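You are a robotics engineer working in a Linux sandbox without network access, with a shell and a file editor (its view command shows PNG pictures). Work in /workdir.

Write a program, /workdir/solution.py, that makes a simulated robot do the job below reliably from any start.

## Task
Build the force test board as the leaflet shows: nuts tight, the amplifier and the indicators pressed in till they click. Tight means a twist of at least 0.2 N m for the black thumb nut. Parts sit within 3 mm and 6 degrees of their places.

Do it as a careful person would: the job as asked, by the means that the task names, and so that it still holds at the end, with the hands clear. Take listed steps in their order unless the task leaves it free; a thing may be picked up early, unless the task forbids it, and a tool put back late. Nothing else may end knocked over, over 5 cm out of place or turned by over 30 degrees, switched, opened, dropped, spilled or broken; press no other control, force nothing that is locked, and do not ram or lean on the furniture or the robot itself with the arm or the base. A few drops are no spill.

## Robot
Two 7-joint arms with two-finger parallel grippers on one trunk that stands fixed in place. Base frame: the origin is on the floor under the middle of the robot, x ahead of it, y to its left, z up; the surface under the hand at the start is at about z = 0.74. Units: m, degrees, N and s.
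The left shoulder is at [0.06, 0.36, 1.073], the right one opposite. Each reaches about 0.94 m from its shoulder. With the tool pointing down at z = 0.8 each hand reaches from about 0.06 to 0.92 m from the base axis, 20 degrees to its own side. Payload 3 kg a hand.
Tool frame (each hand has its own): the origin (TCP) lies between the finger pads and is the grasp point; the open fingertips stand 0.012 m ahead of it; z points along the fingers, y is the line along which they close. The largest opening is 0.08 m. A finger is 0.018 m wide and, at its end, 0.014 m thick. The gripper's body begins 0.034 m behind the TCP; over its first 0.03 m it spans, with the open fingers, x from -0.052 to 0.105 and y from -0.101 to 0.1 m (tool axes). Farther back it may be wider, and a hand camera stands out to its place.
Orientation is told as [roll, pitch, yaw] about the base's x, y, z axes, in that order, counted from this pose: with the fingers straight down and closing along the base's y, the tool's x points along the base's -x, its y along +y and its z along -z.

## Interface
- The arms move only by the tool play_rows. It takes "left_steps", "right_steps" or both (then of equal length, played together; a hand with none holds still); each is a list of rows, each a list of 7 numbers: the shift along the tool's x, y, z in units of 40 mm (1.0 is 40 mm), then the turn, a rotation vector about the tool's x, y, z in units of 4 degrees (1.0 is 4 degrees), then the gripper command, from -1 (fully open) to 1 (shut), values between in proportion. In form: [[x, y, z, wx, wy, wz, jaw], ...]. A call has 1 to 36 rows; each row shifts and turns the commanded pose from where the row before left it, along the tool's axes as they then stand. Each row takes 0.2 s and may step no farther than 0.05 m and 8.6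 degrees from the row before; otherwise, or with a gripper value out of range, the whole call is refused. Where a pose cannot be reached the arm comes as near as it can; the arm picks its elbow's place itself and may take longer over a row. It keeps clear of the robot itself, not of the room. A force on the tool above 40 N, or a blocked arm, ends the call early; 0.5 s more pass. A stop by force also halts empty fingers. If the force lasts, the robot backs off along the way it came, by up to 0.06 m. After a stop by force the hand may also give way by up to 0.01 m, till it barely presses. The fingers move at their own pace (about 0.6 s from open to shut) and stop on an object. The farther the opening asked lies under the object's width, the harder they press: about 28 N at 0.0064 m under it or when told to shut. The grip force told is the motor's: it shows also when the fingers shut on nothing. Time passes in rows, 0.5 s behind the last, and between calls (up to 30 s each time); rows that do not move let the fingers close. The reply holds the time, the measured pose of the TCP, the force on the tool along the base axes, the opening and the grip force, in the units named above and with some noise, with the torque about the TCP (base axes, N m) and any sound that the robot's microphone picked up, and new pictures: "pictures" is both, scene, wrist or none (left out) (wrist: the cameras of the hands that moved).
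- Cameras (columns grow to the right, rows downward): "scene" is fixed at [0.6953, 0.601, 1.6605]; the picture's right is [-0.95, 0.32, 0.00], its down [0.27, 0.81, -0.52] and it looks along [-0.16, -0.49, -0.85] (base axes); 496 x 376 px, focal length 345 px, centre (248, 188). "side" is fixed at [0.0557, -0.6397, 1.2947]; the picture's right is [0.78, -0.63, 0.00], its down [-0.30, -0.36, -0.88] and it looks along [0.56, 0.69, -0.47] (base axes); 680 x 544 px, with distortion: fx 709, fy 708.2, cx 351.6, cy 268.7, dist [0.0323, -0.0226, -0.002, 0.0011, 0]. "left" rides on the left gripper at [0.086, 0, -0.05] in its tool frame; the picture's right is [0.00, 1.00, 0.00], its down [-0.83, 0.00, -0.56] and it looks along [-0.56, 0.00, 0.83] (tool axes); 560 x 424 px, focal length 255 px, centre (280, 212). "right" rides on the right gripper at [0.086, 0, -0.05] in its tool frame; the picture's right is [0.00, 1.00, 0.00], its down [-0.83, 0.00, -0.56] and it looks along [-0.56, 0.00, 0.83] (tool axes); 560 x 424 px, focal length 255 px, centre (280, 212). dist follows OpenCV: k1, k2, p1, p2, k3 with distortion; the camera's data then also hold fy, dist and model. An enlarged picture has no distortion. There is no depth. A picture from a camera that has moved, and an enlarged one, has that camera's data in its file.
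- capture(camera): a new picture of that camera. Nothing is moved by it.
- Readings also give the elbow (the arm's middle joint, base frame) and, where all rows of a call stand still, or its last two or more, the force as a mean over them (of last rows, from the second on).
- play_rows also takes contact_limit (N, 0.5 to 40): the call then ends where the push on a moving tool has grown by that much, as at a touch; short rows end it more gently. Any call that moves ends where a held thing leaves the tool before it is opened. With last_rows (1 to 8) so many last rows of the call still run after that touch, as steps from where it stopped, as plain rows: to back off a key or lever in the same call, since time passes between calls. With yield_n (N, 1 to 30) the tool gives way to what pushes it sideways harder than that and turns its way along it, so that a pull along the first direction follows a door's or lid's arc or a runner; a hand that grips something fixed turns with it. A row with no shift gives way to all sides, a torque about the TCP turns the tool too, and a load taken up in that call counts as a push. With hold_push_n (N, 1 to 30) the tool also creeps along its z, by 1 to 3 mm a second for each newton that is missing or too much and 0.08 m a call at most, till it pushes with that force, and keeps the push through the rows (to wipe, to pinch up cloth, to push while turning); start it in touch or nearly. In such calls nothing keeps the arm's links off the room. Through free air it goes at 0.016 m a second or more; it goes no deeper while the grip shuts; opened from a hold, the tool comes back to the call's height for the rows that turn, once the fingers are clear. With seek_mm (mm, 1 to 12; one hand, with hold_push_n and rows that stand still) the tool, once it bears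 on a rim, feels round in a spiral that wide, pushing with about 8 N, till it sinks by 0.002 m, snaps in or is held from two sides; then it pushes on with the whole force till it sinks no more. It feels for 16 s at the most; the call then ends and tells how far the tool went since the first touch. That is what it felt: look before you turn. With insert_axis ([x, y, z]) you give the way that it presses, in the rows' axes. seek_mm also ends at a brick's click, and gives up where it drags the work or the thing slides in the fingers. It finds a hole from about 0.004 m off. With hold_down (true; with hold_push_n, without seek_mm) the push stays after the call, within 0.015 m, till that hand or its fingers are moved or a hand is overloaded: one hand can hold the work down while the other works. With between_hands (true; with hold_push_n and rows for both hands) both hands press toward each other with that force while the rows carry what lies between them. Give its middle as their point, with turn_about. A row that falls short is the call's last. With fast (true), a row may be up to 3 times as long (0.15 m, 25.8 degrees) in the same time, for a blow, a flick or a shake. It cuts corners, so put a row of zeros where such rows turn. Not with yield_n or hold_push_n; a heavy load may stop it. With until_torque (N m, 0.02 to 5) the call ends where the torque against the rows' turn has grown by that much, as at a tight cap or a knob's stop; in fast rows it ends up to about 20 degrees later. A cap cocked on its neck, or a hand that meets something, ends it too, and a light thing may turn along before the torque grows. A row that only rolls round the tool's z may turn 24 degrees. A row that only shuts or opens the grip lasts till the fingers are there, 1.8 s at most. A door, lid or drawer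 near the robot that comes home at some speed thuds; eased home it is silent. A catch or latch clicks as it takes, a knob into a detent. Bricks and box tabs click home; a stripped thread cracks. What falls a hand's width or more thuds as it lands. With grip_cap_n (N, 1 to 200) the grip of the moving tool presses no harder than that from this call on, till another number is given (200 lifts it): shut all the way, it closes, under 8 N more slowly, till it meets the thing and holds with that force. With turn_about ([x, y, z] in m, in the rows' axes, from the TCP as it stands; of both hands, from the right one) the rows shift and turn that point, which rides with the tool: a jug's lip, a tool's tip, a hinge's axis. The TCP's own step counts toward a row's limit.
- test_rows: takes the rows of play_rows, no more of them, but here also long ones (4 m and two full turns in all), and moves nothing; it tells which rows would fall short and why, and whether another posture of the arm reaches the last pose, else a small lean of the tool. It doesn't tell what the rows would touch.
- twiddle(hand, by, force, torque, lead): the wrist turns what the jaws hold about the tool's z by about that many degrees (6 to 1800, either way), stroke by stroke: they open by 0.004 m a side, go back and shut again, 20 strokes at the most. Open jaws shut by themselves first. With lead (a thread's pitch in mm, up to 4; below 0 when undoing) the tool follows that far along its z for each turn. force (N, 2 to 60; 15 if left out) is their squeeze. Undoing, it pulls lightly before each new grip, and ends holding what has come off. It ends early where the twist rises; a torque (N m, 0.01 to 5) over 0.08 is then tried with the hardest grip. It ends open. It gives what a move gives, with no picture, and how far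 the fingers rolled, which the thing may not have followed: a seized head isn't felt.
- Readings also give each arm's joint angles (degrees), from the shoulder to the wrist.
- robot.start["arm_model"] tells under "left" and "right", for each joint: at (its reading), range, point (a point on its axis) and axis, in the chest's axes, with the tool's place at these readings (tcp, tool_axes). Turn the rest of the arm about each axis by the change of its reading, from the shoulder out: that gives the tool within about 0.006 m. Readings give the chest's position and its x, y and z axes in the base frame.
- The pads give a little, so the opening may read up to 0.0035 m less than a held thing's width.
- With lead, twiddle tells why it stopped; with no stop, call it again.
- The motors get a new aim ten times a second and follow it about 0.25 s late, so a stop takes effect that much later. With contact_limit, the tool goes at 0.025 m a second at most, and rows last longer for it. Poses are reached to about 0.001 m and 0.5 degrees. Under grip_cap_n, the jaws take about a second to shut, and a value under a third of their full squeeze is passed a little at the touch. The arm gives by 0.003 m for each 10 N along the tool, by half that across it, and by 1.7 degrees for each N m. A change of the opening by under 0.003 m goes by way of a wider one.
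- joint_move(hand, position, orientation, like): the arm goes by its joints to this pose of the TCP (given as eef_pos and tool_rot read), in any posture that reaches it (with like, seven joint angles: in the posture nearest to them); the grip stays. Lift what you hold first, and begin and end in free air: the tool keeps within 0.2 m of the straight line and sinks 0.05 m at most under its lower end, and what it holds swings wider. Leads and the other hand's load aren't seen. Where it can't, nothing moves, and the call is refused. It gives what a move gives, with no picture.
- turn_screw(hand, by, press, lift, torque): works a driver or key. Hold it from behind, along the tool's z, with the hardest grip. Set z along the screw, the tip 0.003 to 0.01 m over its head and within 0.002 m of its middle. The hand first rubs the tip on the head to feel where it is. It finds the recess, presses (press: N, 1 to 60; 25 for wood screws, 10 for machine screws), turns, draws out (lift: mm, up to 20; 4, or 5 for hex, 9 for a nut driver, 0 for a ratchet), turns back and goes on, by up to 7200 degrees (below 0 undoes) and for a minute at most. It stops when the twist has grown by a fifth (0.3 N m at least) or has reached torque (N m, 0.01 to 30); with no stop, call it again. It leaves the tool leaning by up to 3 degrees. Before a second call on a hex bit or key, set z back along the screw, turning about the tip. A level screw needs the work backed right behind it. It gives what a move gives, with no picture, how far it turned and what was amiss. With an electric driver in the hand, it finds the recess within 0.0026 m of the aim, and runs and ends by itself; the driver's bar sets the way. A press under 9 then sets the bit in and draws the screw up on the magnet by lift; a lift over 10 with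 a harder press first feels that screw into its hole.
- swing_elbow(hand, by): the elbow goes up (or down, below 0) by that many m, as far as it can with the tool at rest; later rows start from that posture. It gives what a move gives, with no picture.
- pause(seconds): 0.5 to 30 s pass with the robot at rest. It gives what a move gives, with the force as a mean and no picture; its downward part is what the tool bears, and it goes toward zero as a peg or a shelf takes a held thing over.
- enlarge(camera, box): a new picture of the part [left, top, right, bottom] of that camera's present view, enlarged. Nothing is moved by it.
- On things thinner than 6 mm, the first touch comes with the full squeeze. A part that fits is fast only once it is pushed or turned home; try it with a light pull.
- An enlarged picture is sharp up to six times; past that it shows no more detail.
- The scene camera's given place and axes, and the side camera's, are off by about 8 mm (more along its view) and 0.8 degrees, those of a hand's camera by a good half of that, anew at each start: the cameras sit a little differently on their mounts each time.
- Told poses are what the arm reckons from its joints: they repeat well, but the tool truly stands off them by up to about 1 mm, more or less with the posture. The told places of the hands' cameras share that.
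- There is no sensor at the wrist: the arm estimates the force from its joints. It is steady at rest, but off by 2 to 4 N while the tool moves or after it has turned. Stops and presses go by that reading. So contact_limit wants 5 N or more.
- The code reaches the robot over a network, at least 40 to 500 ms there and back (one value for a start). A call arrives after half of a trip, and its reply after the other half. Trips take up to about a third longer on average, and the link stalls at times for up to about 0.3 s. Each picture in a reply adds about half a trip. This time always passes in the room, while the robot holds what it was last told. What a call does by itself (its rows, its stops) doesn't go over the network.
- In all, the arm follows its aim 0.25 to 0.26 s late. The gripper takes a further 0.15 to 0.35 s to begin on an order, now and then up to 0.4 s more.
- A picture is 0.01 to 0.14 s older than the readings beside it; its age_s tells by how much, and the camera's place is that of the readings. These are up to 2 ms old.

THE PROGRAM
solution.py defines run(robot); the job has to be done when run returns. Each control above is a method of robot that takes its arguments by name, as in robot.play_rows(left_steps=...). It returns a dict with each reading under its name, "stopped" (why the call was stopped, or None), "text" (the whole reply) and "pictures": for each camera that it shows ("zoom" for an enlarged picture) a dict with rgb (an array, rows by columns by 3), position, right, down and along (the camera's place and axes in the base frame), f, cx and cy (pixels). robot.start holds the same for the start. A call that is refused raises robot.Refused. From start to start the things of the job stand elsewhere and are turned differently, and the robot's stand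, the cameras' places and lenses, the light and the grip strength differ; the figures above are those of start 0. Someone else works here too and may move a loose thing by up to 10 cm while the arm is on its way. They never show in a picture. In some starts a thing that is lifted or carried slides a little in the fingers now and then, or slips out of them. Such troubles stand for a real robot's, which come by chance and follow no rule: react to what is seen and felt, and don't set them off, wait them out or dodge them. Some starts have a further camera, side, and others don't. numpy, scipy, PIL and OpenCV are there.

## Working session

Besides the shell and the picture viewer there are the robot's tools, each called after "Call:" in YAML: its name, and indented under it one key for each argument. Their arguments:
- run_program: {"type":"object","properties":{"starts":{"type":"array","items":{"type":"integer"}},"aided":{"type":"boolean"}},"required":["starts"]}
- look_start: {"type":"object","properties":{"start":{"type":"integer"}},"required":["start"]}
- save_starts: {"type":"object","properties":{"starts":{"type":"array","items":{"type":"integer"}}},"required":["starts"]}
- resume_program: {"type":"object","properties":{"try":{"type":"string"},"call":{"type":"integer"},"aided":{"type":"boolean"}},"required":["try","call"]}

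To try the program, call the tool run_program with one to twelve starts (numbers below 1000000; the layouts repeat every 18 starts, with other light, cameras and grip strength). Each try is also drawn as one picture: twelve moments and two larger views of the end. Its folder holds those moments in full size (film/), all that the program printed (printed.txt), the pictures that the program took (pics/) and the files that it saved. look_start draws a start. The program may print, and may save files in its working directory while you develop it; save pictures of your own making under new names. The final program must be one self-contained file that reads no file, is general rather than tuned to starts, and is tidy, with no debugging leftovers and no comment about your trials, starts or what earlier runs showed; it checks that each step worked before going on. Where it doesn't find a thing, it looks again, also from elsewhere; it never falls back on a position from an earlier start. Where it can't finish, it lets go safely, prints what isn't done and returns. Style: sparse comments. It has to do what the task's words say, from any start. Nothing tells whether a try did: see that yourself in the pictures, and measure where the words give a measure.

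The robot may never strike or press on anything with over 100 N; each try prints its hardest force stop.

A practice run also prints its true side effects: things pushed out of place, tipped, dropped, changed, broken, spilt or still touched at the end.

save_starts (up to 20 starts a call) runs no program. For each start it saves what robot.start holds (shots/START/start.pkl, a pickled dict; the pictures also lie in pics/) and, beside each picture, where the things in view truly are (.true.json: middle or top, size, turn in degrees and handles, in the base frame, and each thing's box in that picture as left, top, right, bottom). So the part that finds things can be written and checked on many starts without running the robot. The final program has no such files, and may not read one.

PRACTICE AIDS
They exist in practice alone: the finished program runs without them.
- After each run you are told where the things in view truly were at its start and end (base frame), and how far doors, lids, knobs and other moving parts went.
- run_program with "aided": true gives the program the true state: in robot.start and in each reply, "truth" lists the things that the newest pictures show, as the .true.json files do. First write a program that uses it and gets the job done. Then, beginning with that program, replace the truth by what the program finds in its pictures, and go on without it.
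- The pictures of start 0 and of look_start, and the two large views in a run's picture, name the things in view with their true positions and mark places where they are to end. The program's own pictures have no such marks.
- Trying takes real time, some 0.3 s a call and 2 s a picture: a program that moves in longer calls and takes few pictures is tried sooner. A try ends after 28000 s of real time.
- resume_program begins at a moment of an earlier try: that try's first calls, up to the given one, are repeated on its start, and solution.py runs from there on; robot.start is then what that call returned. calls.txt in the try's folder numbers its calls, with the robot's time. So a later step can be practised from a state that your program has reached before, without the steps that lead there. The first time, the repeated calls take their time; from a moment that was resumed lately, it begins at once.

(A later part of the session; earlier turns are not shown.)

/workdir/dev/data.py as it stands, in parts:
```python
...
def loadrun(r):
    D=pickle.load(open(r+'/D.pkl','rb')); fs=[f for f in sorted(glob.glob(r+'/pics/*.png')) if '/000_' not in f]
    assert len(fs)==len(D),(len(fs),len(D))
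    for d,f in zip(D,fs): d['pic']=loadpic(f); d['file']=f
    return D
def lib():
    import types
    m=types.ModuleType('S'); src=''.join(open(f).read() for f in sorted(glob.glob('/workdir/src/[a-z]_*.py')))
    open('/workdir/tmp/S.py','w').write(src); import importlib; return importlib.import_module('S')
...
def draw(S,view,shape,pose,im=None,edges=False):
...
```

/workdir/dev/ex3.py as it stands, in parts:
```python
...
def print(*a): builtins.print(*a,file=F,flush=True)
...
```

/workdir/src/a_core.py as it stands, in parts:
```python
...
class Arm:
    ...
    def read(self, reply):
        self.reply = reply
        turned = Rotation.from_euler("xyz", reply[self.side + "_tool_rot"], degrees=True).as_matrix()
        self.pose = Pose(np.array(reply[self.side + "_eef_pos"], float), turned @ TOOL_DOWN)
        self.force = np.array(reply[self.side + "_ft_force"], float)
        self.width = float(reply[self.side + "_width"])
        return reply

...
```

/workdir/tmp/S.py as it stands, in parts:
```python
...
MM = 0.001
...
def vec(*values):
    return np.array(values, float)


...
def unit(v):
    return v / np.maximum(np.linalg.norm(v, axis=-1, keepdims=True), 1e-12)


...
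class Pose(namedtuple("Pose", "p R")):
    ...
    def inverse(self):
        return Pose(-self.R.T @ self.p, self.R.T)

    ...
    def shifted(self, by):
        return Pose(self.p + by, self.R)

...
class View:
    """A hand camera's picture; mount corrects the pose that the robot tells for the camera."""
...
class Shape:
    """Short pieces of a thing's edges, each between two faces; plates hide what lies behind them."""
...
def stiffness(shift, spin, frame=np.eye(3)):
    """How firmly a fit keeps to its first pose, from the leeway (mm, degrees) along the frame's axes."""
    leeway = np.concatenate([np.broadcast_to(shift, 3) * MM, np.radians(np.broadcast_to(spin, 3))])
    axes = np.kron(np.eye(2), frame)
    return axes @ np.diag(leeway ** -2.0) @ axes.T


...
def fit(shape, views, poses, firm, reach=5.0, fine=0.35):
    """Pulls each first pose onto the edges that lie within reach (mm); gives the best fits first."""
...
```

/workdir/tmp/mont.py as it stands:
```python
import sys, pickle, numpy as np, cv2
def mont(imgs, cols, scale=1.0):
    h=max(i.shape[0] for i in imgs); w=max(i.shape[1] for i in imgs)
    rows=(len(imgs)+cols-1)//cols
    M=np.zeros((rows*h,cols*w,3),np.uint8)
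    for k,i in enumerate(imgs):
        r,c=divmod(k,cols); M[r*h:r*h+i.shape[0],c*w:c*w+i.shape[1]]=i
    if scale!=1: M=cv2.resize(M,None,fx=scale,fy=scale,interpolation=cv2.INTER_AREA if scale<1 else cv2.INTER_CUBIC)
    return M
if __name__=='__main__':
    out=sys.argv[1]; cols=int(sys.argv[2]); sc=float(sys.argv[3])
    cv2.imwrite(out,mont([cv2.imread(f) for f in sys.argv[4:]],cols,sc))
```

Call:
run_program:
  starts: [42,43,47,46,52,39,41,37]
  aided: true

```text
start 42: the program crashed; ended at 130 s after 68 calls; force stops 0; side effects: none; picture: runs/010_start42/film.png
truly, at the start (base frame, m): rubber damper middle [0.716, 0.208, 0.755], turned 87.0 degrees; load cell middle [0.679, 0.368, 0.758], turned -19.0 degrees; brass spacer middle [0.566, 0.411, 0.754], turned -39.0 degrees; rubber damper middle [0.774, 0.253, 0.755], turned 178.0 degrees; load cell middle [0.743, 0.515, 0.748], turned -99.0 degrees; brass spacer middle [0.531, 0.167, 0.744], turned -128.0 degrees; white lamp panel middle [0.765, 0.105, 0.766], turned -90.0 degrees; black thumb nut middle [0.531, -0.006, 0.747], turned 29.0 degrees; black thumb nut middle [0.781, -0.331, 0.747], turned 122.0 degrees; green amplifier middle [0.553, -0.159, 0.757], turned 12.0 degrees; red indicator middle [0.795, -0.227, 0.761], turned 134.0 degrees; red indicator middle [0.65, -0.317, 0.751], turned -57.0 degrees; green indicator middle [0.829, -0.157, 0.751], turned 133.0 degrees; red indicator middle [0.847, 0.091, 0.751], turned 35.0 degrees; red indicator middle [0.736, -0.256, 0.761], turned -38.0 degrees; force board base middle [0.64, 0.105, 0.786], turned -90.0 degrees
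truly, at the end (base frame, m): rubber damper middle [0.716, 0.208, 0.755], turned 87.0 degrees; load cell middle [0.679, 0.368, 0.758], turned -19.0 degrees; brass spacer middle [0.566, 0.411, 0.754], turned -39.0 degrees; rubber damper middle [0.774, 0.253, 0.755], turned 178.0 degrees; load cell middle [0.743, 0.515, 0.748], turned -99.0 degrees; brass spacer middle [0.531, 0.167, 0.744], turned -128.0 degrees; white lamp panel middle [0.765, 0.105, 0.766], turned -90.0 degrees; black thumb nut middle [0.531, -0.006, 0.747], turned 29.0 degrees; black thumb nut middle [0.781, -0.331, 0.747], turned 122.0 degrees; green amplifier middle [0.553, -0.159, 0.757], turned 12.0 degrees; red indicator middle [0.795, -0.227, 0.761], turned 134.0 degrees; red indicator middle [0.65, -0.317, 0.751], turned -57.0 degrees; green indicator middle [0.829, -0.157, 0.751], turned 133.0 degrees; red indicator middle [0.847, 0.091, 0.751], turned 35.0 degrees; red indicator middle [0.736, -0.256, 0.761], turned -38.0 degrees; force board base middle [0.64, 0.105, 0.786], turned -90.0 degrees
Traceback (most recent call last):
  File "solution.py", line 584, in run
    got.append(min(C,key=lambda c:abs(angle(c[1],-UP)-35)*.7+.1*abs(lean_and_yaw(c[0].R)[1])+sum(max(0,50-angle(c[1],g[1])) for g in got)))
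               ~~~^^^^^^^^^^^^^^^^^^^^^^^^^^^^^^^^^^^^^^^^^^^^^^^^^^^^^^^^^^^^^^^^^^^^^^^^^^^^^^^^^^^^^^^^^^^^^^^^^^^^^^^^^^^^^^^^^^^^^^^^
ValueError: min() iterable argument is empty

start 43: the program ran to its end; ended at 164 s after 105 calls; force stops 0; side effects: none; picture: runs/010_start43/film.png
truly, at the start (base frame, m): rubber damper middle [0.564, 0.523, 0.755], turned 165.0 degrees; load cell middle [0.637, 0.403, 0.758], turned 132.0 degrees; brass spacer middle [0.494, 0.359, 0.752], turned -93.0 degrees; rubber damper middle [0.494, 0.422, 0.751], turned 129.0 degrees; load cell middle [0.721, 0.54, 0.758], turned -23.0 degrees; brass spacer middle [0.839, 0.502, 0.744], turned 105.0 degrees; white lamp panel middle [0.715, 0.155, 0.766], turned -90.0 degrees; black thumb nut middle [0.614, -0.227, 0.757], turned 90.0 degrees; black thumb nut middle [0.517, -0.122, 0.757], turned -131.0 degrees; green amplifier middle [0.758, -0.064, 0.758], turned -1.0 degrees; red indicator middle [0.627, -0.069, 0.761], turned -134.0 degrees; red indicator middle [0.784, -0.138, 0.751], turned 130.0 degrees; green indicator middle [0.78, 0.007, 0.747], turned 143.0 degrees; red indicator middle [0.724, -0.249, 0.751], turned 18.0 degrees; red indicator middle [0.635, -0.279, 0.751], turned 46.0 degrees; force board base middle [0.59, 0.155, 0.786], turned -90.0 degrees
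truly, at the end (base frame, m): rubber damper middle [0.564, 0.523, 0.755], turned 165.0 degrees; load cell middle [0.637, 0.403, 0.758], turned 132.0 degrees; brass spacer middle [0.494, 0.359, 0.752], turned -93.0 degrees; rubber damper middle [0.494, 0.422, 0.751], turned 129.0 degrees; load cell middle [0.721, 0.54, 0.758], turned -23.0 degrees; brass spacer middle [0.839, 0.502, 0.744], turned 105.0 degrees; white lamp panel middle [0.715, 0.155, 0.766], turned -90.0 degrees; black thumb nut middle [0.614, -0.227, 0.757], turned 90.0 degrees; black thumb nut middle [0.517, -0.122, 0.757], turned -131.0 degrees; green amplifier middle [0.758, -0.064, 0.758], turned -1.0 degrees; red indicator middle [0.627, -0.069, 0.761], turned -134.0 degrees; red indicator middle [0.784, -0.138, 0.751], turned 130.0 degrees; green indicator middle [0.78, 0.007, 0.747], turned 143.0 degrees; red indicator middle [0.724, -0.249, 0.751], turned 18.0 degrees; red indicator middle [0.635, -0.279, 0.751], turned 46.0 degrees

start 47: the program ran to its end; ended at 193 s after 93 calls; force stops 0; side effects: none; picture: runs/010_start47/film.png
truly, at the start (base frame, m): rubber damper middle [0.775, 0.372, 0.751], turned 5.0 degrees; load cell middle [0.562, 0.486, 0.758], turned 68.0 degrees; brass spacer middle [0.647, 0.391, 0.754], turned 172.0 degrees; rubber damper middle [0.743, 0.307, 0.755], turned -105.0 degrees; load cell middle [0.516, 0.377, 0.758], turned 75.0 degrees; brass spacer middle [0.666, 0.458, 0.754], turned -179.0 degrees; white lamp panel middle [0.715, 0.105, 0.766], turned -90.0 degrees; black thumb nut middle [0.773, -0.187, 0.752], turned -165.0 degrees; black thumb nut middle [0.755, -0.083, 0.757], turned -141.0 degrees; green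 amplifier middle [0.489, -0.277, 0.755], turned -62.0 degrees; red indicator middle [0.608, -0.156, 0.761], turned -88.0 degrees; red indicator middle [0.523, -0.063, 0.761], turned -133.0 degrees; green indicator middle [0.575, -0.306, 0.751], turned -63.0 degrees; red indicator middle [0.523, 0.009, 0.761], turned 175.0 degrees; red indicator middle [0.783, -0.24, 0.751], turned 113.0 degrees; force board base middle [0.59, 0.105, 0.786], turned -90.0 degrees
truly, at the end (base frame, m): rubber damper middle [0.775, 0.372, 0.751], turned 5.0 degrees; load cell middle [0.562, 0.486, 0.758], turned 68.0 degrees; brass spacer middle [0.647, 0.391, 0.754], turned 172.0 degrees; rubber damper middle [0.743, 0.307, 0.755], turned -105.0 degrees; load cell middle [0.516, 0.377, 0.758], turned 75.0 degrees; brass spacer middle [0.666, 0.458, 0.754], turned -179.0 degrees; white lamp panel middle [0.715, 0.105, 0.766], turned -90.0 degrees; black thumb nut middle [0.773, -0.187, 0.752], turned -165.0 degrees; black thumb nut middle [0.755, -0.083, 0.757], turned -141.0 degrees; green amplifier middle [0.489, -0.277, 0.755], turned -62.0 degrees; red indicator middle [0.608, -0.156, 0.761], turned -88.0 degrees; red indicator middle [0.523, -0.063, 0.761], turned -133.0 degrees; green indicator middle [0.575, -0.306, 0.751], turned -63.0 degrees; red indicator middle [0.523, 0.009, 0.761], turned 175.0 degrees; red indicator middle [0.783, -0.24, 0.751], turned 113.0 degrees

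start 46: the program ran to its end; ended at 150 s after 99 calls; force stops 0; side effects: none; picture: runs/010_start46/film.png
truly, at the start (base frame, m): rubber damper middle [0.75, 0.179, 0.755], turned 44.0 degrees; load cell middle [0.65, 0.407, 0.754], turned -119.0 degrees; brass spacer middle [0.692, 0.179, 0.754], turned -144.0 degrees; rubber damper middle [0.499, 0.359, 0.753], turned -83.0 degrees; load cell middle [0.712, 0.309, 0.758], turned 143.0 degrees; brass spacer middle [0.578, 0.382, 0.754], turned 165.0 degrees; white lamp panel middle [0.715, 0.005, 0.766], turned -90.0 degrees; black thumb nut middle [0.733, -0.221, 0.757], turned 12.0 degrees; black thumb nut middle [0.566, -0.235, 0.757], turned -17.0 degrees; green amplifier middle [0.67, -0.256, 0.762], turned 87.0 degrees; red indicator middle [0.777, -0.351, 0.751], turned -28.0 degrees; red indicator middle [0.659, -0.405, 0.751], turned 46.0 degrees; green indicator middle [0.395, -0.337, 0.747], turned -79.0 degrees; red indicator middle [0.649, -0.11, 0.761], turned 0.0 degrees; red indicator middle [0.734, -0.349, 0.761], turned -76.0 degrees; force board base middle [0.59, 0.005, 0.786], turned -90.0 degrees
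truly, at the end (base frame, m): rubber damper middle [0.75, 0.179, 0.755], turned 44.0 degrees; load cell middle [0.65, 0.407, 0.754], turned -119.0 degrees; brass spacer middle [0.692, 0.179, 0.754], turned -144.0 degrees; rubber damper middle [0.499, 0.359, 0.753], turned -83.0 degrees; load cell middle [0.712, 0.309, 0.758], turned 143.0 degrees; brass spacer middle [0.578, 0.382, 0.754], turned 165.0 degrees; white lamp panel middle [0.715, 0.005, 0.766], turned -90.0 degrees; black thumb nut middle [0.733, -0.221, 0.757], turned 12.0 degrees; black thumb nut middle [0.566, -0.235, 0.757], turned -17.0 degrees; green amplifier middle [0.67, -0.256, 0.762], turned 87.0 degrees; red indicator middle [0.777, -0.351, 0.751], turned -28.0 degrees; red indicator middle [0.659, -0.405, 0.751], turned 46.0 degrees; green indicator middle [0.395, -0.337, 0.747], turned -79.0 degrees; red indicator middle [0.649, -0.11, 0.761], turned 0.0 degrees; red indicator middle [0.734, -0.349, 0.761], turned -76.0 degrees

start 52: the program crashed; ended at 108 s after 74 calls; force stops 0; side effects: none; picture: runs/010_start52/film.png
truly, at the start (base frame, m): rubber damper middle [0.476, 0.303, 0.745], turned -3.0 degrees; load cell middle [0.594, 0.396, 0.758], turned -84.0 degrees; brass spacer middle [0.64, 0.467, 0.754], turned 37.0 degrees; rubber damper middle [0.706, 0.342, 0.755], turned -14.0 degrees; load cell middle [0.792, 0.411, 0.748], turned -21.0 degrees; brass spacer middle [0.775, 0.21, 0.75], turned 72.0 degrees; white lamp panel middle [0.715, 0.105, 0.766], turned -90.0 degrees; black thumb nut middle [0.543, -0.322, 0.747], turned 46.0 degrees; black thumb nut middle [0.518, 0.018, 0.757], turned -44.0 degrees; green amplifier middle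 [0.569, -0.263, 0.762], turned 150.0 degrees; red indicator middle [0.615, -0.334, 0.751], turned -34.0 degrees; red indicator middle [0.521, -0.062, 0.761], turned -177.0 degrees; green indicator middle [0.777, -0.072, 0.751], turned 10.0 degrees; red indicator middle [0.639, -0.111, 0.761], turned 143.0 degrees; red indicator middle [0.486, 0.079, 0.751], turned -22.0 degrees; force board base middle [0.59, 0.105, 0.786], turned -90.0 degrees
truly, at the end (base frame, m): rubber damper middle [0.476, 0.303, 0.745], turned -3.0 degrees; load cell middle [0.594, 0.396, 0.758], turned -84.0 degrees; brass spacer middle [0.64, 0.467, 0.754], turned 37.0 degrees; rubber damper middle [0.706, 0.342, 0.755], turned -14.0 degrees; load cell middle [0.792, 0.411, 0.748], turned -21.0 degrees; brass spacer middle [0.775, 0.21, 0.75], turned 72.0 degrees; white lamp panel middle [0.715, 0.105, 0.766], turned -90.0 degrees; black thumb nut middle [0.543, -0.322, 0.747], turned 46.0 degrees; black thumb nut middle [0.518, 0.018, 0.757], turned -44.0 degrees; green amplifier middle [0.569, -0.263, 0.762], turned 150.0 degrees; red indicator middle [0.615, -0.334, 0.751], turned -34.0 degrees; red indicator middle [0.521, -0.062, 0.761], turned -177.0 degrees; green indicator middle [0.777, -0.072, 0.751], turned 10.0 degrees; red indicator middle [0.639, -0.111, 0.761], turned 143.0 degrees; red indicator middle [0.486, 0.079, 0.751], turned -22.0 degrees; force board base middle [0.59, 0.105, 0.786], turned -90.0 degrees
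Traceback (most recent call last):
  File "solution.py", line 584, in run
    got.append(min(C,key=lambda c:abs(angle(c[1],-UP)-35)*.7+.1*abs(lean_and_yaw(c[0].R)[1])+sum(max(0,50-angle(c[1],g[1])) for g in got)))
               ~~~^^^^^^^^^^^^^^^^^^^^^^^^^^^^^^^^^^^^^^^^^^^^^^^^^^^^^^^^^^^^^^^^^^^^^^^^^^^^^^^^^^^^^^^^^^^^^^^^^^^^^^^^^^^^^^^^^^^^^^^^
ValueError: min() iterable argument is empty

start 39: the program ran to its end; ended at 161 s after 106 calls; force stops 0; side effects: none; picture: runs/010_start39/film.png
truly, at the start (base frame, m): rubber damper middle [0.542, 0.353, 0.751], turned -177.0 degrees; load cell middle [0.631, 0.294, 0.758], turned 14.0 degrees; brass spacer middle [0.673, 0.364, 0.754], turned -108.0 degrees; rubber damper middle [0.784, 0.39, 0.755], turned -151.0 degrees; load cell middle [0.537, 0.09, 0.748], turned 38.0 degrees; brass spacer middle [0.76, 0.453, 0.75], turned 135.0 degrees; white lamp panel middle [0.765, 0.055, 0.766], turned -90.0 degrees; black thumb nut middle [0.78, -0.268, 0.757], turned 80.0 degrees; black thumb nut middle [0.809, -0.331, 0.757], turned 65.0 degrees; green amplifier middle [0.589, -0.178, 0.762], turned -86.0 degrees; red indicator middle [0.713, -0.04, 0.761], turned 146.0 degrees; red indicator middle [0.693, -0.223, 0.761], turned -143.0 degrees; green indicator middle [0.672, -0.162, 0.761], turned -99.0 degrees; red indicator middle [0.702, -0.003, 0.761], turned 176.0 degrees; red indicator middle [0.827, -0.179, 0.751], turned -136.0 degrees; force board base middle [0.64, 0.055, 0.786], turned -90.0 degrees
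truly, at the end (base frame, m): rubber damper middle [0.542, 0.353, 0.751], turned -177.0 degrees; load cell middle [0.631, 0.294, 0.758], turned 14.0 degrees; brass spacer middle [0.673, 0.364, 0.754], turned -108.0 degrees; rubber damper middle [0.784, 0.39, 0.755], turned -151.0 degrees; load cell middle [0.537, 0.09, 0.748], turned 38.0 degrees; brass spacer middle [0.76, 0.453, 0.75], turned 135.0 degrees; white lamp panel middle [0.765, 0.055, 0.766], turned -90.0 degrees; black thumb nut middle [0.78, -0.268, 0.757], turned 80.0 degrees; black thumb nut middle [0.809, -0.331, 0.757], turned 65.0 degrees; green amplifier middle [0.64, 0.055, 0.776], turned 90.0 degrees; red indicator middle [0.713, -0.04, 0.761], turned 146.0 degrees; red indicator middle [0.693, -0.223, 0.761], turned -143.0 degrees; green indicator middle [0.672, -0.162, 0.761], turned -99.0 degrees; red indicator middle [0.702, -0.003, 0.761], turned 176.0 degrees; red indicator middle [0.827, -0.179, 0.751], turned -136.0 degrees

start 41: the program ran to its end; ended at 254 s after 130 calls; force stops 0; side effects: none; picture: runs/010_start41/film.png
truly, at the start (base frame, m): rubber damper middle [0.74, 0.417, 0.755], turned 97.0 degrees; load cell middle [0.64, 0.6, 0.756], turned -152.0 degrees; brass spacer middle [0.819, 0.632, 0.744], turned 30.0 degrees; rubber damper middle [0.568, 0.287, 0.755], turned 91.0 degrees; load cell middle [0.55, 0.451, 0.756], turned -92.0 degrees; brass spacer middle [0.725, 0.198, 0.754], turned -168.0 degrees; white lamp panel middle [0.765, 0.205, 0.766], turned -90.0 degrees; black thumb nut middle [0.531, 0.103, 0.747], turned 44.0 degrees; black thumb nut middle [0.851, -0.178, 0.747], turned 144.0 degrees; green amplifier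 middle [0.596, 0.027, 0.762], turned -117.0 degrees; red indicator middle [0.644, -0.235, 0.751], turned 21.0 degrees; red indicator middle [0.596, -0.154, 0.761], turned 172.0 degrees; green indicator middle [0.713, -0.001, 0.761], turned 27.0 degrees; red indicator middle [0.76, -0.108, 0.761], turned -103.0 degrees; red indicator middle [0.609, -0.199, 0.751], turned 45.0 degrees; force board base middle [0.64, 0.205, 0.786], turned -90.0 degrees
truly, at the end (base frame, m): rubber damper middle [0.74, 0.418, 0.755], turned 97.0 degrees; load cell middle [0.64, 0.6, 0.756], turned -152.0 degrees; brass spacer middle [0.819, 0.632, 0.744], turned 30.0 degrees; rubber damper middle [0.568, 0.287, 0.755], turned 91.0 degrees; load cell middle [0.55, 0.451, 0.756], turned -92.0 degrees; brass spacer middle [0.725, 0.198, 0.754], turned -168.0 degrees; white lamp panel middle [0.765, 0.205, 0.766], turned -90.0 degrees; black thumb nut middle [0.531, 0.103, 0.747], turned 44.0 degrees; black thumb nut middle [0.851, -0.178, 0.747], turned 144.0 degrees; green amplifier middle [0.646, 0.204, 0.78], turned -90.0 degrees; red indicator middle [0.644, -0.235, 0.751], turned 21.0 degrees; red indicator middle [0.596, -0.154, 0.761], turned 172.0 degrees; green indicator middle [0.713, -0.001, 0.761], turned 27.0 degrees; red indicator middle [0.76, -0.108, 0.761], turned -103.0 degrees; red indicator middle [0.609, -0.199, 0.751], turned 45.0 degrees

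start 37: the program crashed; ended at 141 s after 80 calls; force stops 0; side effects: none; picture: runs/010_start37/film.png
truly, at the start (base frame, m): rubber damper middle [0.698, 0.269, 0.755], turned -19.0 degrees; load cell middle [0.731, 0.491, 0.758], turned -139.0 degrees; brass spacer middle [0.658, 0.396, 0.754], turned -132.0 degrees; rubber damper middle [0.548, 0.148, 0.752], turned -77.0 degrees; load cell middle [0.831, 0.355, 0.753], turned 47.0 degrees; brass spacer middle [0.856, 0.498, 0.744], turned -6.0 degrees; white lamp panel middle [0.765, 0.105, 0.766], turned -90.0 degrees; black thumb nut middle [0.809, -0.183, 0.757], turned 115.0 degrees; black thumb nut middle [0.588, -0.197, 0.757], turned 121.0 degrees; green amplifier middle [0.692, -0.317, 0.752], turned -138.0 degrees; red indicator middle [0.537, -0.264, 0.751], turned -119.0 degrees; red indicator middle [0.586, -0.34, 0.747], turned 179.0 degrees; green indicator middle [0.563, -0.033, 0.761], turned -30.0 degrees; red indicator middle [0.827, 0.16, 0.747], turned -91.0 degrees; red indicator middle [0.797, -0.326, 0.751], turned -127.0 degrees; force board base middle [0.64, 0.105, 0.786], turned -90.0 degrees
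truly, at the end (base frame, m): rubber damper middle [0.698, 0.269, 0.755], turned -19.0 degrees; load cell middle [0.731, 0.491, 0.758], turned -139.0 degrees; brass spacer middle [0.658, 0.396, 0.754], turned -132.0 degrees; rubber damper middle [0.548, 0.148, 0.752], turned -77.0 degrees; load cell middle [0.831, 0.355, 0.753], turned 47.0 degrees; brass spacer middle [0.856, 0.498, 0.744], turned -6.0 degrees; white lamp panel middle [0.765, 0.105, 0.766], turned -90.0 degrees; black thumb nut middle [0.809, -0.183, 0.757], turned 115.0 degrees; black thumb nut middle [0.588, -0.197, 0.757], turned 121.0 degrees; green amplifier middle [0.692, -0.317, 0.752], turned -138.0 degrees; red indicator middle [0.537, -0.264, 0.751], turned -119.0 degrees; red indicator middle [0.586, -0.34, 0.747], turned 179.0 degrees; green indicator middle [0.563, -0.033, 0.761], turned -30.0 degrees; red indicator middle [0.827, 0.16, 0.747], turned -91.0 degrees; red indicator middle [0.797, -0.326, 0.751], turned -127.0 degrees; force board base middle [0.64, 0.105, 0.786], turned -90.0 degrees
Traceback (most recent call last):
  File "solution.py", line 584, in run
    got.append(min(C,key=lambda c:abs(angle(c[1],-UP)-35)*.7+.1*abs(lean_and_yaw(c[0].R)[1])+sum(max(0,50-angle(c[1],g[1])) for g in got)))
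               ~~~^^^^^^^^^^^^^^^^^^^^^^^^^^^^^^^^^^^^^^^^^^^^^^^^^^^^^^^^^^^^^^^^^^^^^^^^^^^^^^^^^^^^^^^^^^^^^^^^^^^^^^^^^^^^^^^^^^^^^^^^
ValueError: min() iterable argument is empty
```

```bash
cd /workdir; grep -h CAL runs/010*/log.txt; for s in 39 41; do tail -n 12 runs/010_start$s/log.txt | cut -c1-330; done; python - <<'EOF'
import re
s=open('/workdir/dev/data.py').read()
s=s.replace("    assert len(fs)==len(D),(len(fs),len(D))\n","    assert len(fs)==len(D),(len(fs),len(D))\n")
s+='''
def mounts(r):
    out={}
    for side,l in zip(('left','right'),[l for l in open(r+'/log.txt') if l.startswith('CAL')]): out[side]=np.array(json.loads(l[4:l.index(']')+1]))
    return out
R10=sorted(glob.glob('/workdir/runs/010_start*'))
'''
open('/workdir/dev/data.py','w').write(s)
EOF
cat > tmp/t.py <<'EOF'
import sys; sys.path.insert(0,'/workdir/dev')
from data import *
ims=[]
for s in (39,41):
    D=loadrun(f'/workdir/runs/010_start{s}')
    ims+=[np.uint8(255*(d['pic']['rgb'][:,:,::-1]/255.)**.7) for d in D if d['tag'] in('hand','other','done') or (d['tag']=='fingers' and d['side']=='right')]
cv2.imwrite('/workdir/tmp/m.png',mont(ims,5,0.7))
EOF
python tmp/t.py
```

```text
CAL [-0.0026, -0.0014, 0.0089, -0.0002, -0.0012, 0.0075] [0.1247, 0.0006, 0.7664] 0.4341
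CAL [-0.0025, 0.0032, 0.0064, 0.0024, -0.0033, -0.0031] [0.1249, 0.0011, 0.7652] 0.1272
CAL [-0.0002, -0.0042, -0.005, -0.0008, -0.0045, -0.002] [0.1245, 0.0005, 0.7665] 0.1669
CAL [0.0021, -0.0032, 0.0008, 0.0013, -0.002, 0.001] [0.1238, 0.0008, 0.7663] 0.1947
CAL [0.0034, -0.0034, -0.0013, -0.0066, 0.0045, 0.0011] [0.1244, -0.0005, 0.7668] 0.2768
CAL [-0.0002, 0.0049, -0.0052, 0.0008, 0.0035, -0.005] [0.1263, 0.001, 0.7665] 0.1425
CAL [-0.0008, 0.0024, -0.0018, -0.011, 0.0051, -0.0066] [0.1244, 0.0004, 0.7663] 0.2865
CAL [-0.0005, 0.0025, 0.0011, 0.0035, -0.0065, -0.0009] [0.1237, 0.0019, 0.7646] 0.1701
CAL [0.0037, 0.001, -0.0039, -0.0089, 0.0091, -0.0014] [0.1245, -0.0001, 0.7665] 0.2739
CAL [-0.0011, -0.0009, -0.0004, 0.0029, 0.0084, -0.0103] [0.124, -0.0001, 0.7654] 0.2138
CAL [0.004, -0.0047, 0.0027, -0.0045, -0.0113, 0.0086] [0.1247, -0.0003, 0.766] 0.0843
CAL [-0.0028, -0.0027, 0.0002, 0.0041, 0.0021, 0.0096] [0.1268, -0.0005, 0.767] 0.1297
CAL [0.0013, 0.0015, 0.0012, -0.0016, -0.0042, 0.0039] [0.1248, 0.0004, 0.7663] 0.249
CAL [-0.002, -0.0037, 0.0027, -0.0012, 0.0002, 0.006] [0.1239, 0.0023, 0.7656] 0.1382
CAL [-0.0051, -0.0028, 0.0018, 0.0009, 0.01, 0.0034] [0.1247, -0.0, 0.7641] 0.203
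CAL [0.0034, -0.0, -0.0041, 0.0017, -0.0103, 0.0154] [0.1234, 0.0019, 0.7671] 0.3208
part right t 113.6 None [0.7793, -0.2737, 0.9261] [-0.56, -0.4113, -0.1649]
part right t 117.2 None [0.5932, -0.0853, 0.9127] [-0.0183, 0.0504, -0.3552]
part right t 119.2 None [0.5929, -0.2707, 0.913] [-0.2583, -0.0504, -0.1152]
part right t 122.7 None [0.6814, -0.1735, 0.9133] [-0.1896, 0.2217, 0.1248]
pre right t 130.8 None [0.5894, -0.1783, 0.8117] [0.32, -0.24, -0.24]
grip t 135.2 [0.5893, -0.1781, 0.773] F [-0.2, -0.5, 2.0] w 0.0296 []
hand right t 140.0 None [0.5396, 0.0044, 0.9501] [-0.32, -0.48, 0.08]
other left t 143.5 None [0.5407, 0.2751, 0.9002] [0.56, 0.08, 0.16]
hand right t 150.7 None [0.6399, 0.0549, 0.8062] [-0.08, -0.08, 0.96]
{'name': 'green amplifier', 'centre': [0.639, 0.055, 0.795], 'size': [0.052, 0.03, 0.025], 'yaw': 90.0, 'tilt': 0, 'foot_top_z': [0.783, 0.808]}
amp down t 153.9 [0.6402, 0.0556, 0.786] F [0.8, 1.9, 0.1] w 0.0296 ['heard: snap', "stopped in row 1 (right hand): the force on the tool changed by as much as was asked; the commanded pose now lies on the row's line, as far along as the tool got"]
done right t 156.7 None [0.6413, 0.0557, 0.9006] [0.688, 0.08, 0.48]
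hand right t 198.3 None [0.5399, 0.1551, 0.95] [-0.08, 0.08, 0.0]
other left t 202.5 None [0.5399, 0.4254, 0.9] [-0.08, 0.32, 0.0]
hand right t 210.0 None [0.6371, 0.2025, 0.9008] [0.0, 0.0, 0.0]
{'name': 'green amplifier', 'centre': [0.637, 0.203, 0.89], 'size': [0.052, 0.03, 0.025], 'yaw': -92.0, 'tilt': 0, 'foot_top_z': [0.878, 0.903]}
amp down t 217.5 [0.636, 0.2013, 0.7966] F [-1.2, -0.6, -1.3] w 0.0296 ['right hand out of reach, approached as far as the arm can: row 3 (row 3: the arm is stretched; short by 0.022 m and 0.0 degrees)']
seek t 235.2 [0.6343, 0.2034, 0.7933] F [-1.0, 1.5, 6.2] w 0.0296 ['right hand out of reach, approached as far as the arm can: row 2 (row 2: the arm is stretched; short by 0.0 m and 0.0 degrees)', 'the right tool went since the first touch: [-0.0016, 0.0023, 0.0]']
amp push 5 t 237.0 [0.6347, 0.2029, 0.7934] F [-0.3, 1.7, 3.5] w 0.0296 []
amp push 10 t 238.9 [0.6348, 0.2028, 0.7934] F [-2.4, 0.0, 10.1] w 0.0296 []
amp push 15 t 240.7 [0.635, 0.2029, 0.7933] F [-4.5, -0.8, 15.8] w 0.0296 []
amp push 20 t 242.7 [0.6358, 0.2031, 0.7929] F [-4.0, -1.7, 19.0] w 0.0296 []
amp push 28 t 244.3 [0.6356, 0.2037, 0.7899] F [-5.8, -1.9, 26.1] w 0.0296 ['right hand out of reach, approached as far as the arm can: row 4 (row 4: the arm is stretched; short by 0.0 m and 0.0 degrees)']
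done right t 248.1 None [0.6345, 0.2023, 0.8822] [0.0, 0.0, 0.0]
```

View /workdir/tmp/m.png

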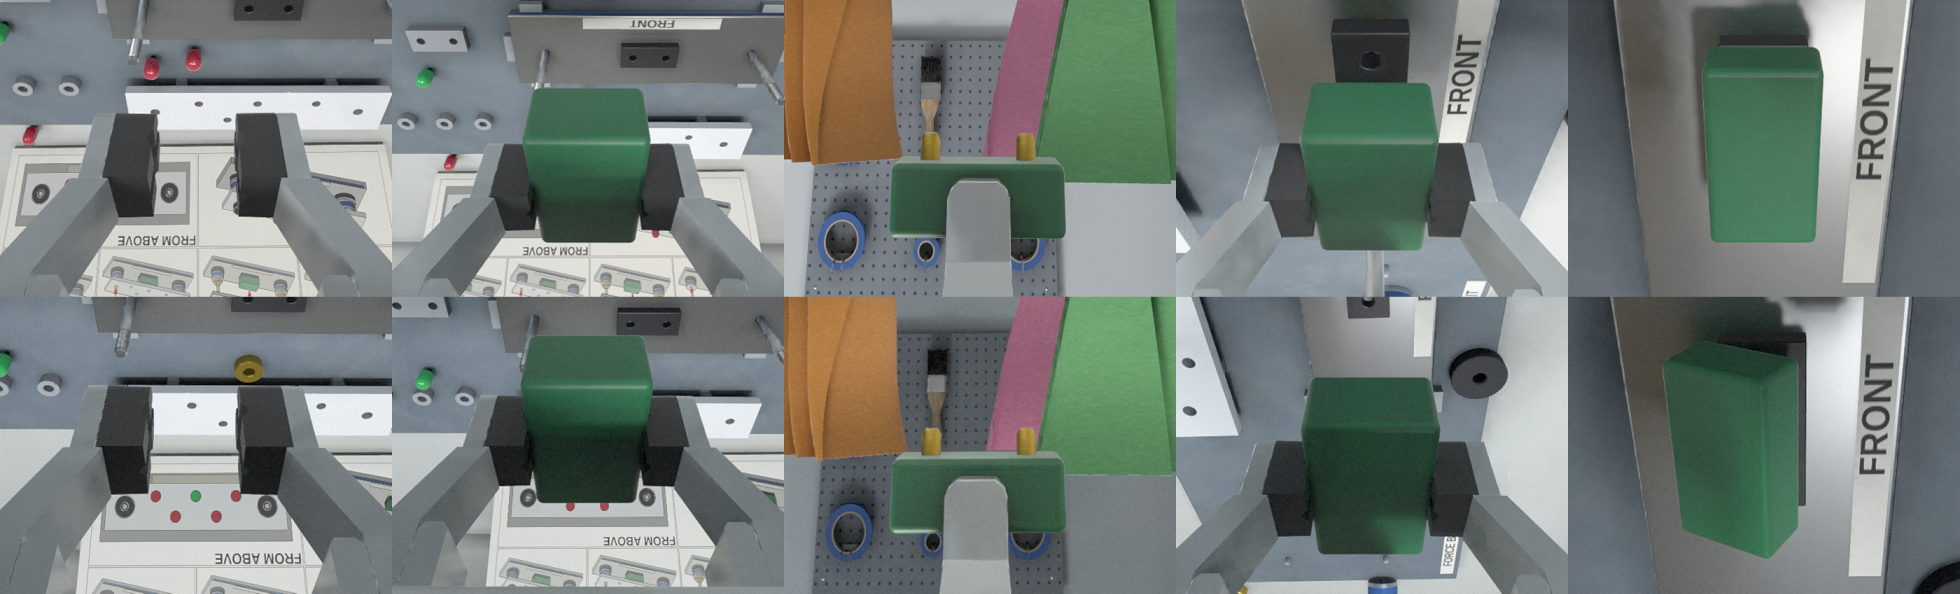

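```bash
cd /workdir && rm -f tmp/m.png; cat > dev/t_fing.py <<'EOF'
import sys,time; sys.path.insert(0,'/workdir/dev')
from data import *
S=lib(); np.set_printoptions(precision=2,suppress=True,linewidth=200)
from S import *
def line(a,b,n):
    a,b=vec(*a),vec(*b); t=(np.arange(n)+.5)[:,None]/n; P=a+t*(b-a); f=np.tile(unit(vec(86,0,-50)),(n,1))
    return P,np.tile(unit(b-a),(n,1)),f,f
def pads(w,x=9,zt=12,zb=-5.5,t=8,xr=-9,yo=0):
    G=[]
    for s in(-1,1):
        y=w/2+yo
        G+=[line((x,s*(y+1),zt),(x,s*(y+t+3),zt),6),line((xr,s*(y+1),zb),(xr,s*(y+t-1),zb),5),line((x,s*(y+1),zb),(x,s*(y+t-1),zb),5),
            line((x,s*(y+t),zb+1),(x,s*(y+t),zt-1),6),line((xr+1,s*y,zb),(x-1,s*y,zb),6),line((xr+1,s*(y+t),zb),(x-1,s*(y+t),zb),6)]
    return Shape(*G)
ims=[];data=[]
for r in R10:
    D=loadrun(r); M=mounts(r)
    for d in D:
        if d['tag']=='fingers':
            v=View(d['pic'],M[d['side']]); T=Pose(*d['pose']); sh=pads(d['width']*1e3)
            f=fit(sh,[v],[T.shifted(w*2*MM) for w in np.vstack([np.eye(3),-np.eye(3)])],stiffness(5,0.05),reach=2,fine=0.25)[0]
            print(r[-2:],d['side'],d['width'],(T.inverse()@f.pose).p*1e3,'%.2f'%f.score); ims.append(draw(S,v,sh,f.pose,edges=True)[110:350,90:470])
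cv2.imwrite('/workdir/tmp/m.png',mont(ims[:6],3,1.6))
EOF
python dev/t_fing.py
```

```text
37 left 0.0199 [ 1.21  0.9  -2.83] 0.48
37 right 0.0203 [-2.36 -0.62  2.21] 0.65
39 left 0.0197 [-0.51  0.44  0.4 ] 0.51
39 right 0.0194 [-1.54  0.25  0.15] 0.46
41 left 0.0198 [ 5.28  0.18 -2.55] 0.58
41 right 0.0201 [-1.91  0.88 -0.25] 0.64
42 left 0.0197 [-1.4  -0.    0.85] 0.67
42 right 0.0197 [1.23 1.28 1.68] 0.68
43 left 0.0195 [ 1.37 -0.32 -0.33] 0.63
43 right 0.0197 [2.31 0.08 0.59] 0.62
46 left 0.0197 [-0.04  0.5   0.06] 0.46
46 right 0.02 [ 3.04 -0.53 -0.97] 0.54
47 left 0.0198 [1.24 0.28 0.31] 0.66
47 right 0.0201 [1.72 2.02 0.22] 0.51
52 left 0.0199 [ 1.05 -0.12  0.91] 0.46
52 right 0.0202 [ 1.61  1.95 -0.4 ] 0.62
```

View /workdir/tmp/m.png

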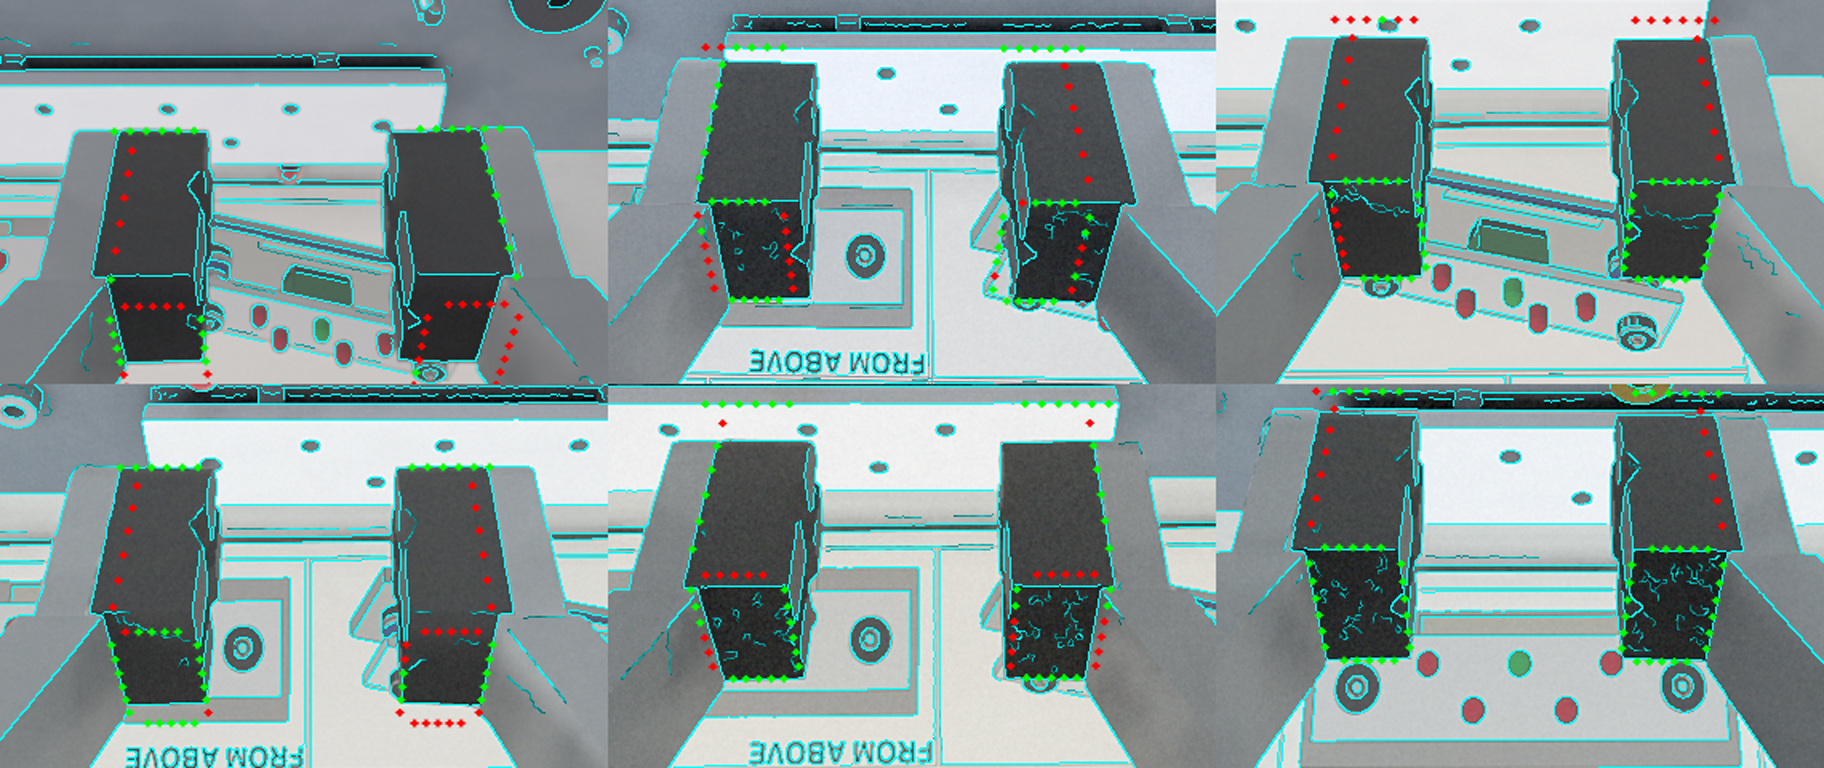

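```bash
cd /workdir && rm -f tmp/m.png; cat > dev/t_fing.py <<'EOF'
import sys,time; sys.path.insert(0,'/workdir/dev')
from data import *
S=lib(); np.set_printoptions(precision=2,suppress=True,linewidth=200)
from S import *
def line(a,b,n):
    a,b=vec(*a),vec(*b); t=(np.arange(n)+.5)[:,None]/n; P=a+t*(b-a); f=np.tile(unit(vec(86,0,-50)),(n,1))
    return P,np.tile(unit(b-a),(n,1)),f,f
def pads(w,zt,zb,xr,t1,t2,t3,y0):
    G=[];x=9;y=w/2
    for s in(-1,1):
        G+=[line((x,s*(y+1),zt),(x,s*(y+11),zt),6),line((xr,s*(y+1),zb),(xr,s*(y+7),zb),5),line((x,s*(y+2),zb),(x,s*(y+8),zb),4),
            line((x,s*(y+t1),zb+1),(x,s*(y+t2),zt-1),6),line((xr+1,s*(y+y0),zb),(0,s*(y+y0),zb),4),line((xr+1,s*(y+t3),zb),(x-1,s*(y+t3),zb),6)]
    return Shape(*G)
data=[]
for r in R10:
    D=loadrun(r); M=mounts(r)
    for d in D:
        if d['tag']=='fingers': data.append((View(d['pic'],M[d['side']]),Pose(*d['pose']),d['width']*1e3,r[-2:]+d['side']))
def run(x,reach=1.5): return [fit(pads(w,*x),[v],[T.shifted(u*2*MM) for u in np.vstack([np.eye(3),-np.eye(3)])],stiffness(5,0.05),reach=reach,fine=0.25)[0] for v,T,w,_ in data]
x=np.array([10.3,-5.5,-8.5,9.3,9.3,8,0.3]); best=np.mean([f.score for f in run(x)])
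for st in(.5,.25,.12):
    for i in range(len(x)):
        for sg in(1,-1):
            y=x.copy(); y[i]+=sg*st; v=np.mean([f.score for f in run(y)])
            if v>best: best,x=v,y; break
print(x,best); E=[]
for f,(v,T,w,n) in zip(run(x),data): E.append((T.inverse()@f.pose).p*1e3); print(n,E[-1],'%.2f'%f.score)
print(np.mean(E,0),np.std(E,0))
EOF
python dev/t_fing.py
```

```text
[10.05 -5.   -8.37  9.3   9.3   8.   -0.2 ] 0.9636658652615041
37left [-0.21  0.09  0.09] 0.96
37right [0.38 1.29 0.16] 0.96
39left [ 0.9   0.09 -0.96] 0.99
39right [ 1.73  0.28 -0.27] 0.88
41left [ 0.03 -0.12 -1.08] 0.98
41right [-1.2   0.89 -1.25] 0.97
42left [ 0.23 -0.2  -0.71] 0.99
42right [2.19 1.55 0.48] 0.98
43left [ 0.33 -0.37 -0.62] 0.98
43right [1.54 0.1  0.17] 0.94
46left [ 0.03  0.48 -0.55] 0.92
46right [-0.89 -0.01 -0.05] 0.96
47left [ 0.55  0.23 -0.11] 0.97
47right [ 1.42  2.04 -0.27] 0.99
52left [ 1.06 -0.16  0.29] 0.98
52right [ 1.25  1.98 -0.93] 0.96
[ 0.58  0.51 -0.35] [0.91 0.77 0.52]
```

```bash
cd /workdir && cat > dev/t_fing.py <<'EOF'
import sys,time; sys.path.insert(0,'/workdir/dev')
from data import *
S=lib(); np.set_printoptions(precision=2,suppress=True,linewidth=200)
from S import *
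def line(a,b,n):
    a,b=vec(*a),vec(*b); t=(np.arange(n)+.5)[:,None]/n; P=a+t*(b-a); f=np.tile(unit(vec(86,0,-50)),(n,1))
    return P,np.tile(unit(b-a),(n,1)),f,f
def pads(w,zt,zb,xr,t1,t2,t3,y0):
    G=[];x=9;y=w/2
    for s in(-1,1):
        G+=[line((x,s*(y+1),zt),(x,s*(y+11),zt),6),line((xr,s*(y+1),zb),(xr,s*(y+7),zb),5),line((x,s*(y+2),zb),(x,s*(y+8),zb),4),
            line((x,s*(y+t1),zb+1),(x,s*(y+t2),zt-1),6),line((xr+1,s*(y+t3),zb),(x-1,s*(y+t3),zb),6)]
    return Shape(*G)
data=[];ims=[]
for r in R10:
    D=loadrun(r); M=mounts(r)
    for side in M:
        data.append(([(View(d['pic'],M[side]),Pose(*d['pose']),d['width']*1e3) for d in D if d['side']==side and d['tag'] in('fingers','survey')],r[-2:]+side))
x=[10.05,-5,-8.37,9.3,9.3,8,0]; E=[]
for L,n in data:
    row=[];sc=[]
    for v,T,w in L:
        w=80 if w>70 else 20
        f=fit(pads(w,*x),[v],[T.shifted(u*2*MM) for u in np.vstack([np.eye(3),-np.eye(3)])],stiffness(5,0.05),reach=1.5,fine=0.3)[0]
        row.append((T.inverse()@f.pose).p*1e3); sc.append(f.score)
        if len(ims)<4 and w==80 and len(row)==1: ims.append(cv2.resize(draw(S,v,pads(w,*x),f.pose)[270:380,90:470],None,fx=2.4,fy=2.4,interpolation=cv2.INTER_CUBIC))
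    E.append([np.mean(row[:3],0),row[3]]); print(n,*row,np.array(sc))
E=np.array(E); print(E.mean(0),E.std(0),(E[:,0]-E[:,1]).std(0))
cv2.imwrite('/workdir/tmp/m.png',mont(ims,2,1))
EOF
python dev/t_fing.py
```

```text
Traceback (most recent call last):
  File "/workdir/dev/t_fing.py", line 18, in <module>
    data.append(([(View(d['pic'],M[side]),Pose(*d['pose']),d['width']*1e3) for d in D if d['side']==side and d['tag'] in('fingers','survey')],r[-2:]+side))
                                                                                         ~^^^^^^^^
KeyError: 'side'
```

View /workdir/tmp/m.png

```text
The path /workdir/tmp/m.png does not exist. Please provide a valid path.
```

```bash
cd /workdir && sed -i "s/d\['pic'\]=loadpic(f); d\['file'\]=f/d['pic']=loadpic(f); d['file']=f; d.setdefault('side','')/" dev/data.py && python dev/t_fing.py
```

```text
37left [-0.05  0.16  0.3 ] [-0.1  -0.44  0.06] [-0.2  -0.51  0.13] [-0.32  0.09  0.15] [0.87 0.83 0.8  0.98]
37right [0.46 1.02 0.05] [0.2  0.87 0.42] [0.51 1.19 0.02] [ 0.75  1.28 -0.08] [0.98 0.96 0.97 0.99]
39left [ 0.4  -0.07 -0.96] [ 0.56  0.02 -0.96] [ 0.39 -0.06 -0.96] [ 0.46  0.08 -0.7 ] [0.94 0.98 0.94 0.97]
39right [1.22 0.13 0.38] [ 1.17  0.19 -0.04] [ 0.87 -0.13  0.05] [0.87 0.23 0.24] [0.88 0.91 0.88 0.85]
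41left [-0.39 -0.43 -0.84] [-0.33 -0.36 -0.96] [-0.33 -0.48 -1.02] [-0.26 -0.13 -0.92] [0.93 0.95 0.95 0.99]
41right [-1.94  0.78 -1.28] [-2.5   0.81 -1.31] [-1.92  0.98 -0.99] [-1.07  0.89 -1.35] [0.97 0.96 0.95 0.98]
42left [ 0.43 -0.49 -0.58] [ 0.39  0.24 -0.37] [ 0.26  0.03 -0.55] [-0.24 -0.21 -0.39] [0.96 0.93 0.95 0.98]
42right [1.89 1.51 0.59] [1.64 0.79 0.82] [2.22 1.24 0.6 ] [1.77 1.57 0.75] [0.97 0.98 0.98 0.98]
43left [ 0.56  0.01 -0.49] [ 0.27 -0.33 -0.34] [-0.08 -0.02 -0.84] [-0.34 -0.41 -0.19] [0.95 0.92 0.95 0.99]
43right [ 1.42 -0.37  0.36] [ 1.38 -0.36  0.53] [ 1.2  -0.06  0.48] [1.05 0.1  0.46] [0.87 0.89 0.9  0.97]
46left [ 0.06  0.01 -0.55] [ 0.18  0.2  -0.32] [-0.03  0.02 -0.4 ] [-0.42  0.47 -0.32] [0.87 0.84 0.83 0.9 ]
46right [-1.37 -0.4  -0.18] [-1.25 -0.36 -0.42] [-1.28 -0.1  -0.61] [-0.86 -0.01 -0.07] [0.92 0.94 0.93 0.98]
47left [0.4  0.18 0.03] [ 0.41  0.85 -0.09] [ 0.43  0.95 -0.23] [0.26 0.21 0.07] [0.98 0.96 0.95 0.99]
47right [ 0.8   1.95 -0.55] [ 0.54  1.78 -0.07] [ 0.74  1.89 -0.35] [ 1.57  2.05 -0.35] [0.84 0.96 0.91 1.  ]
52left [ 0.61 -0.44  0.68] [ 0.54 -0.41  0.36] [ 0.75 -0.5   0.73] [ 0.87 -0.15  0.4 ] [0.91 0.94 0.9  0.99]
52right [ 0.74  1.61 -0.37] [ 0.74  1.62 -0.55] [ 0.39  1.89 -0.26] [ 1.5   2.   -1.08] [0.88 0.89 0.84 0.97]
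[[ 0.27  0.35 -0.23]
 [ 0.35  0.5  -0.21]] [[0.93 0.74 0.54]
 [0.86 0.78 0.56]] [0.51 0.24 0.25]
```

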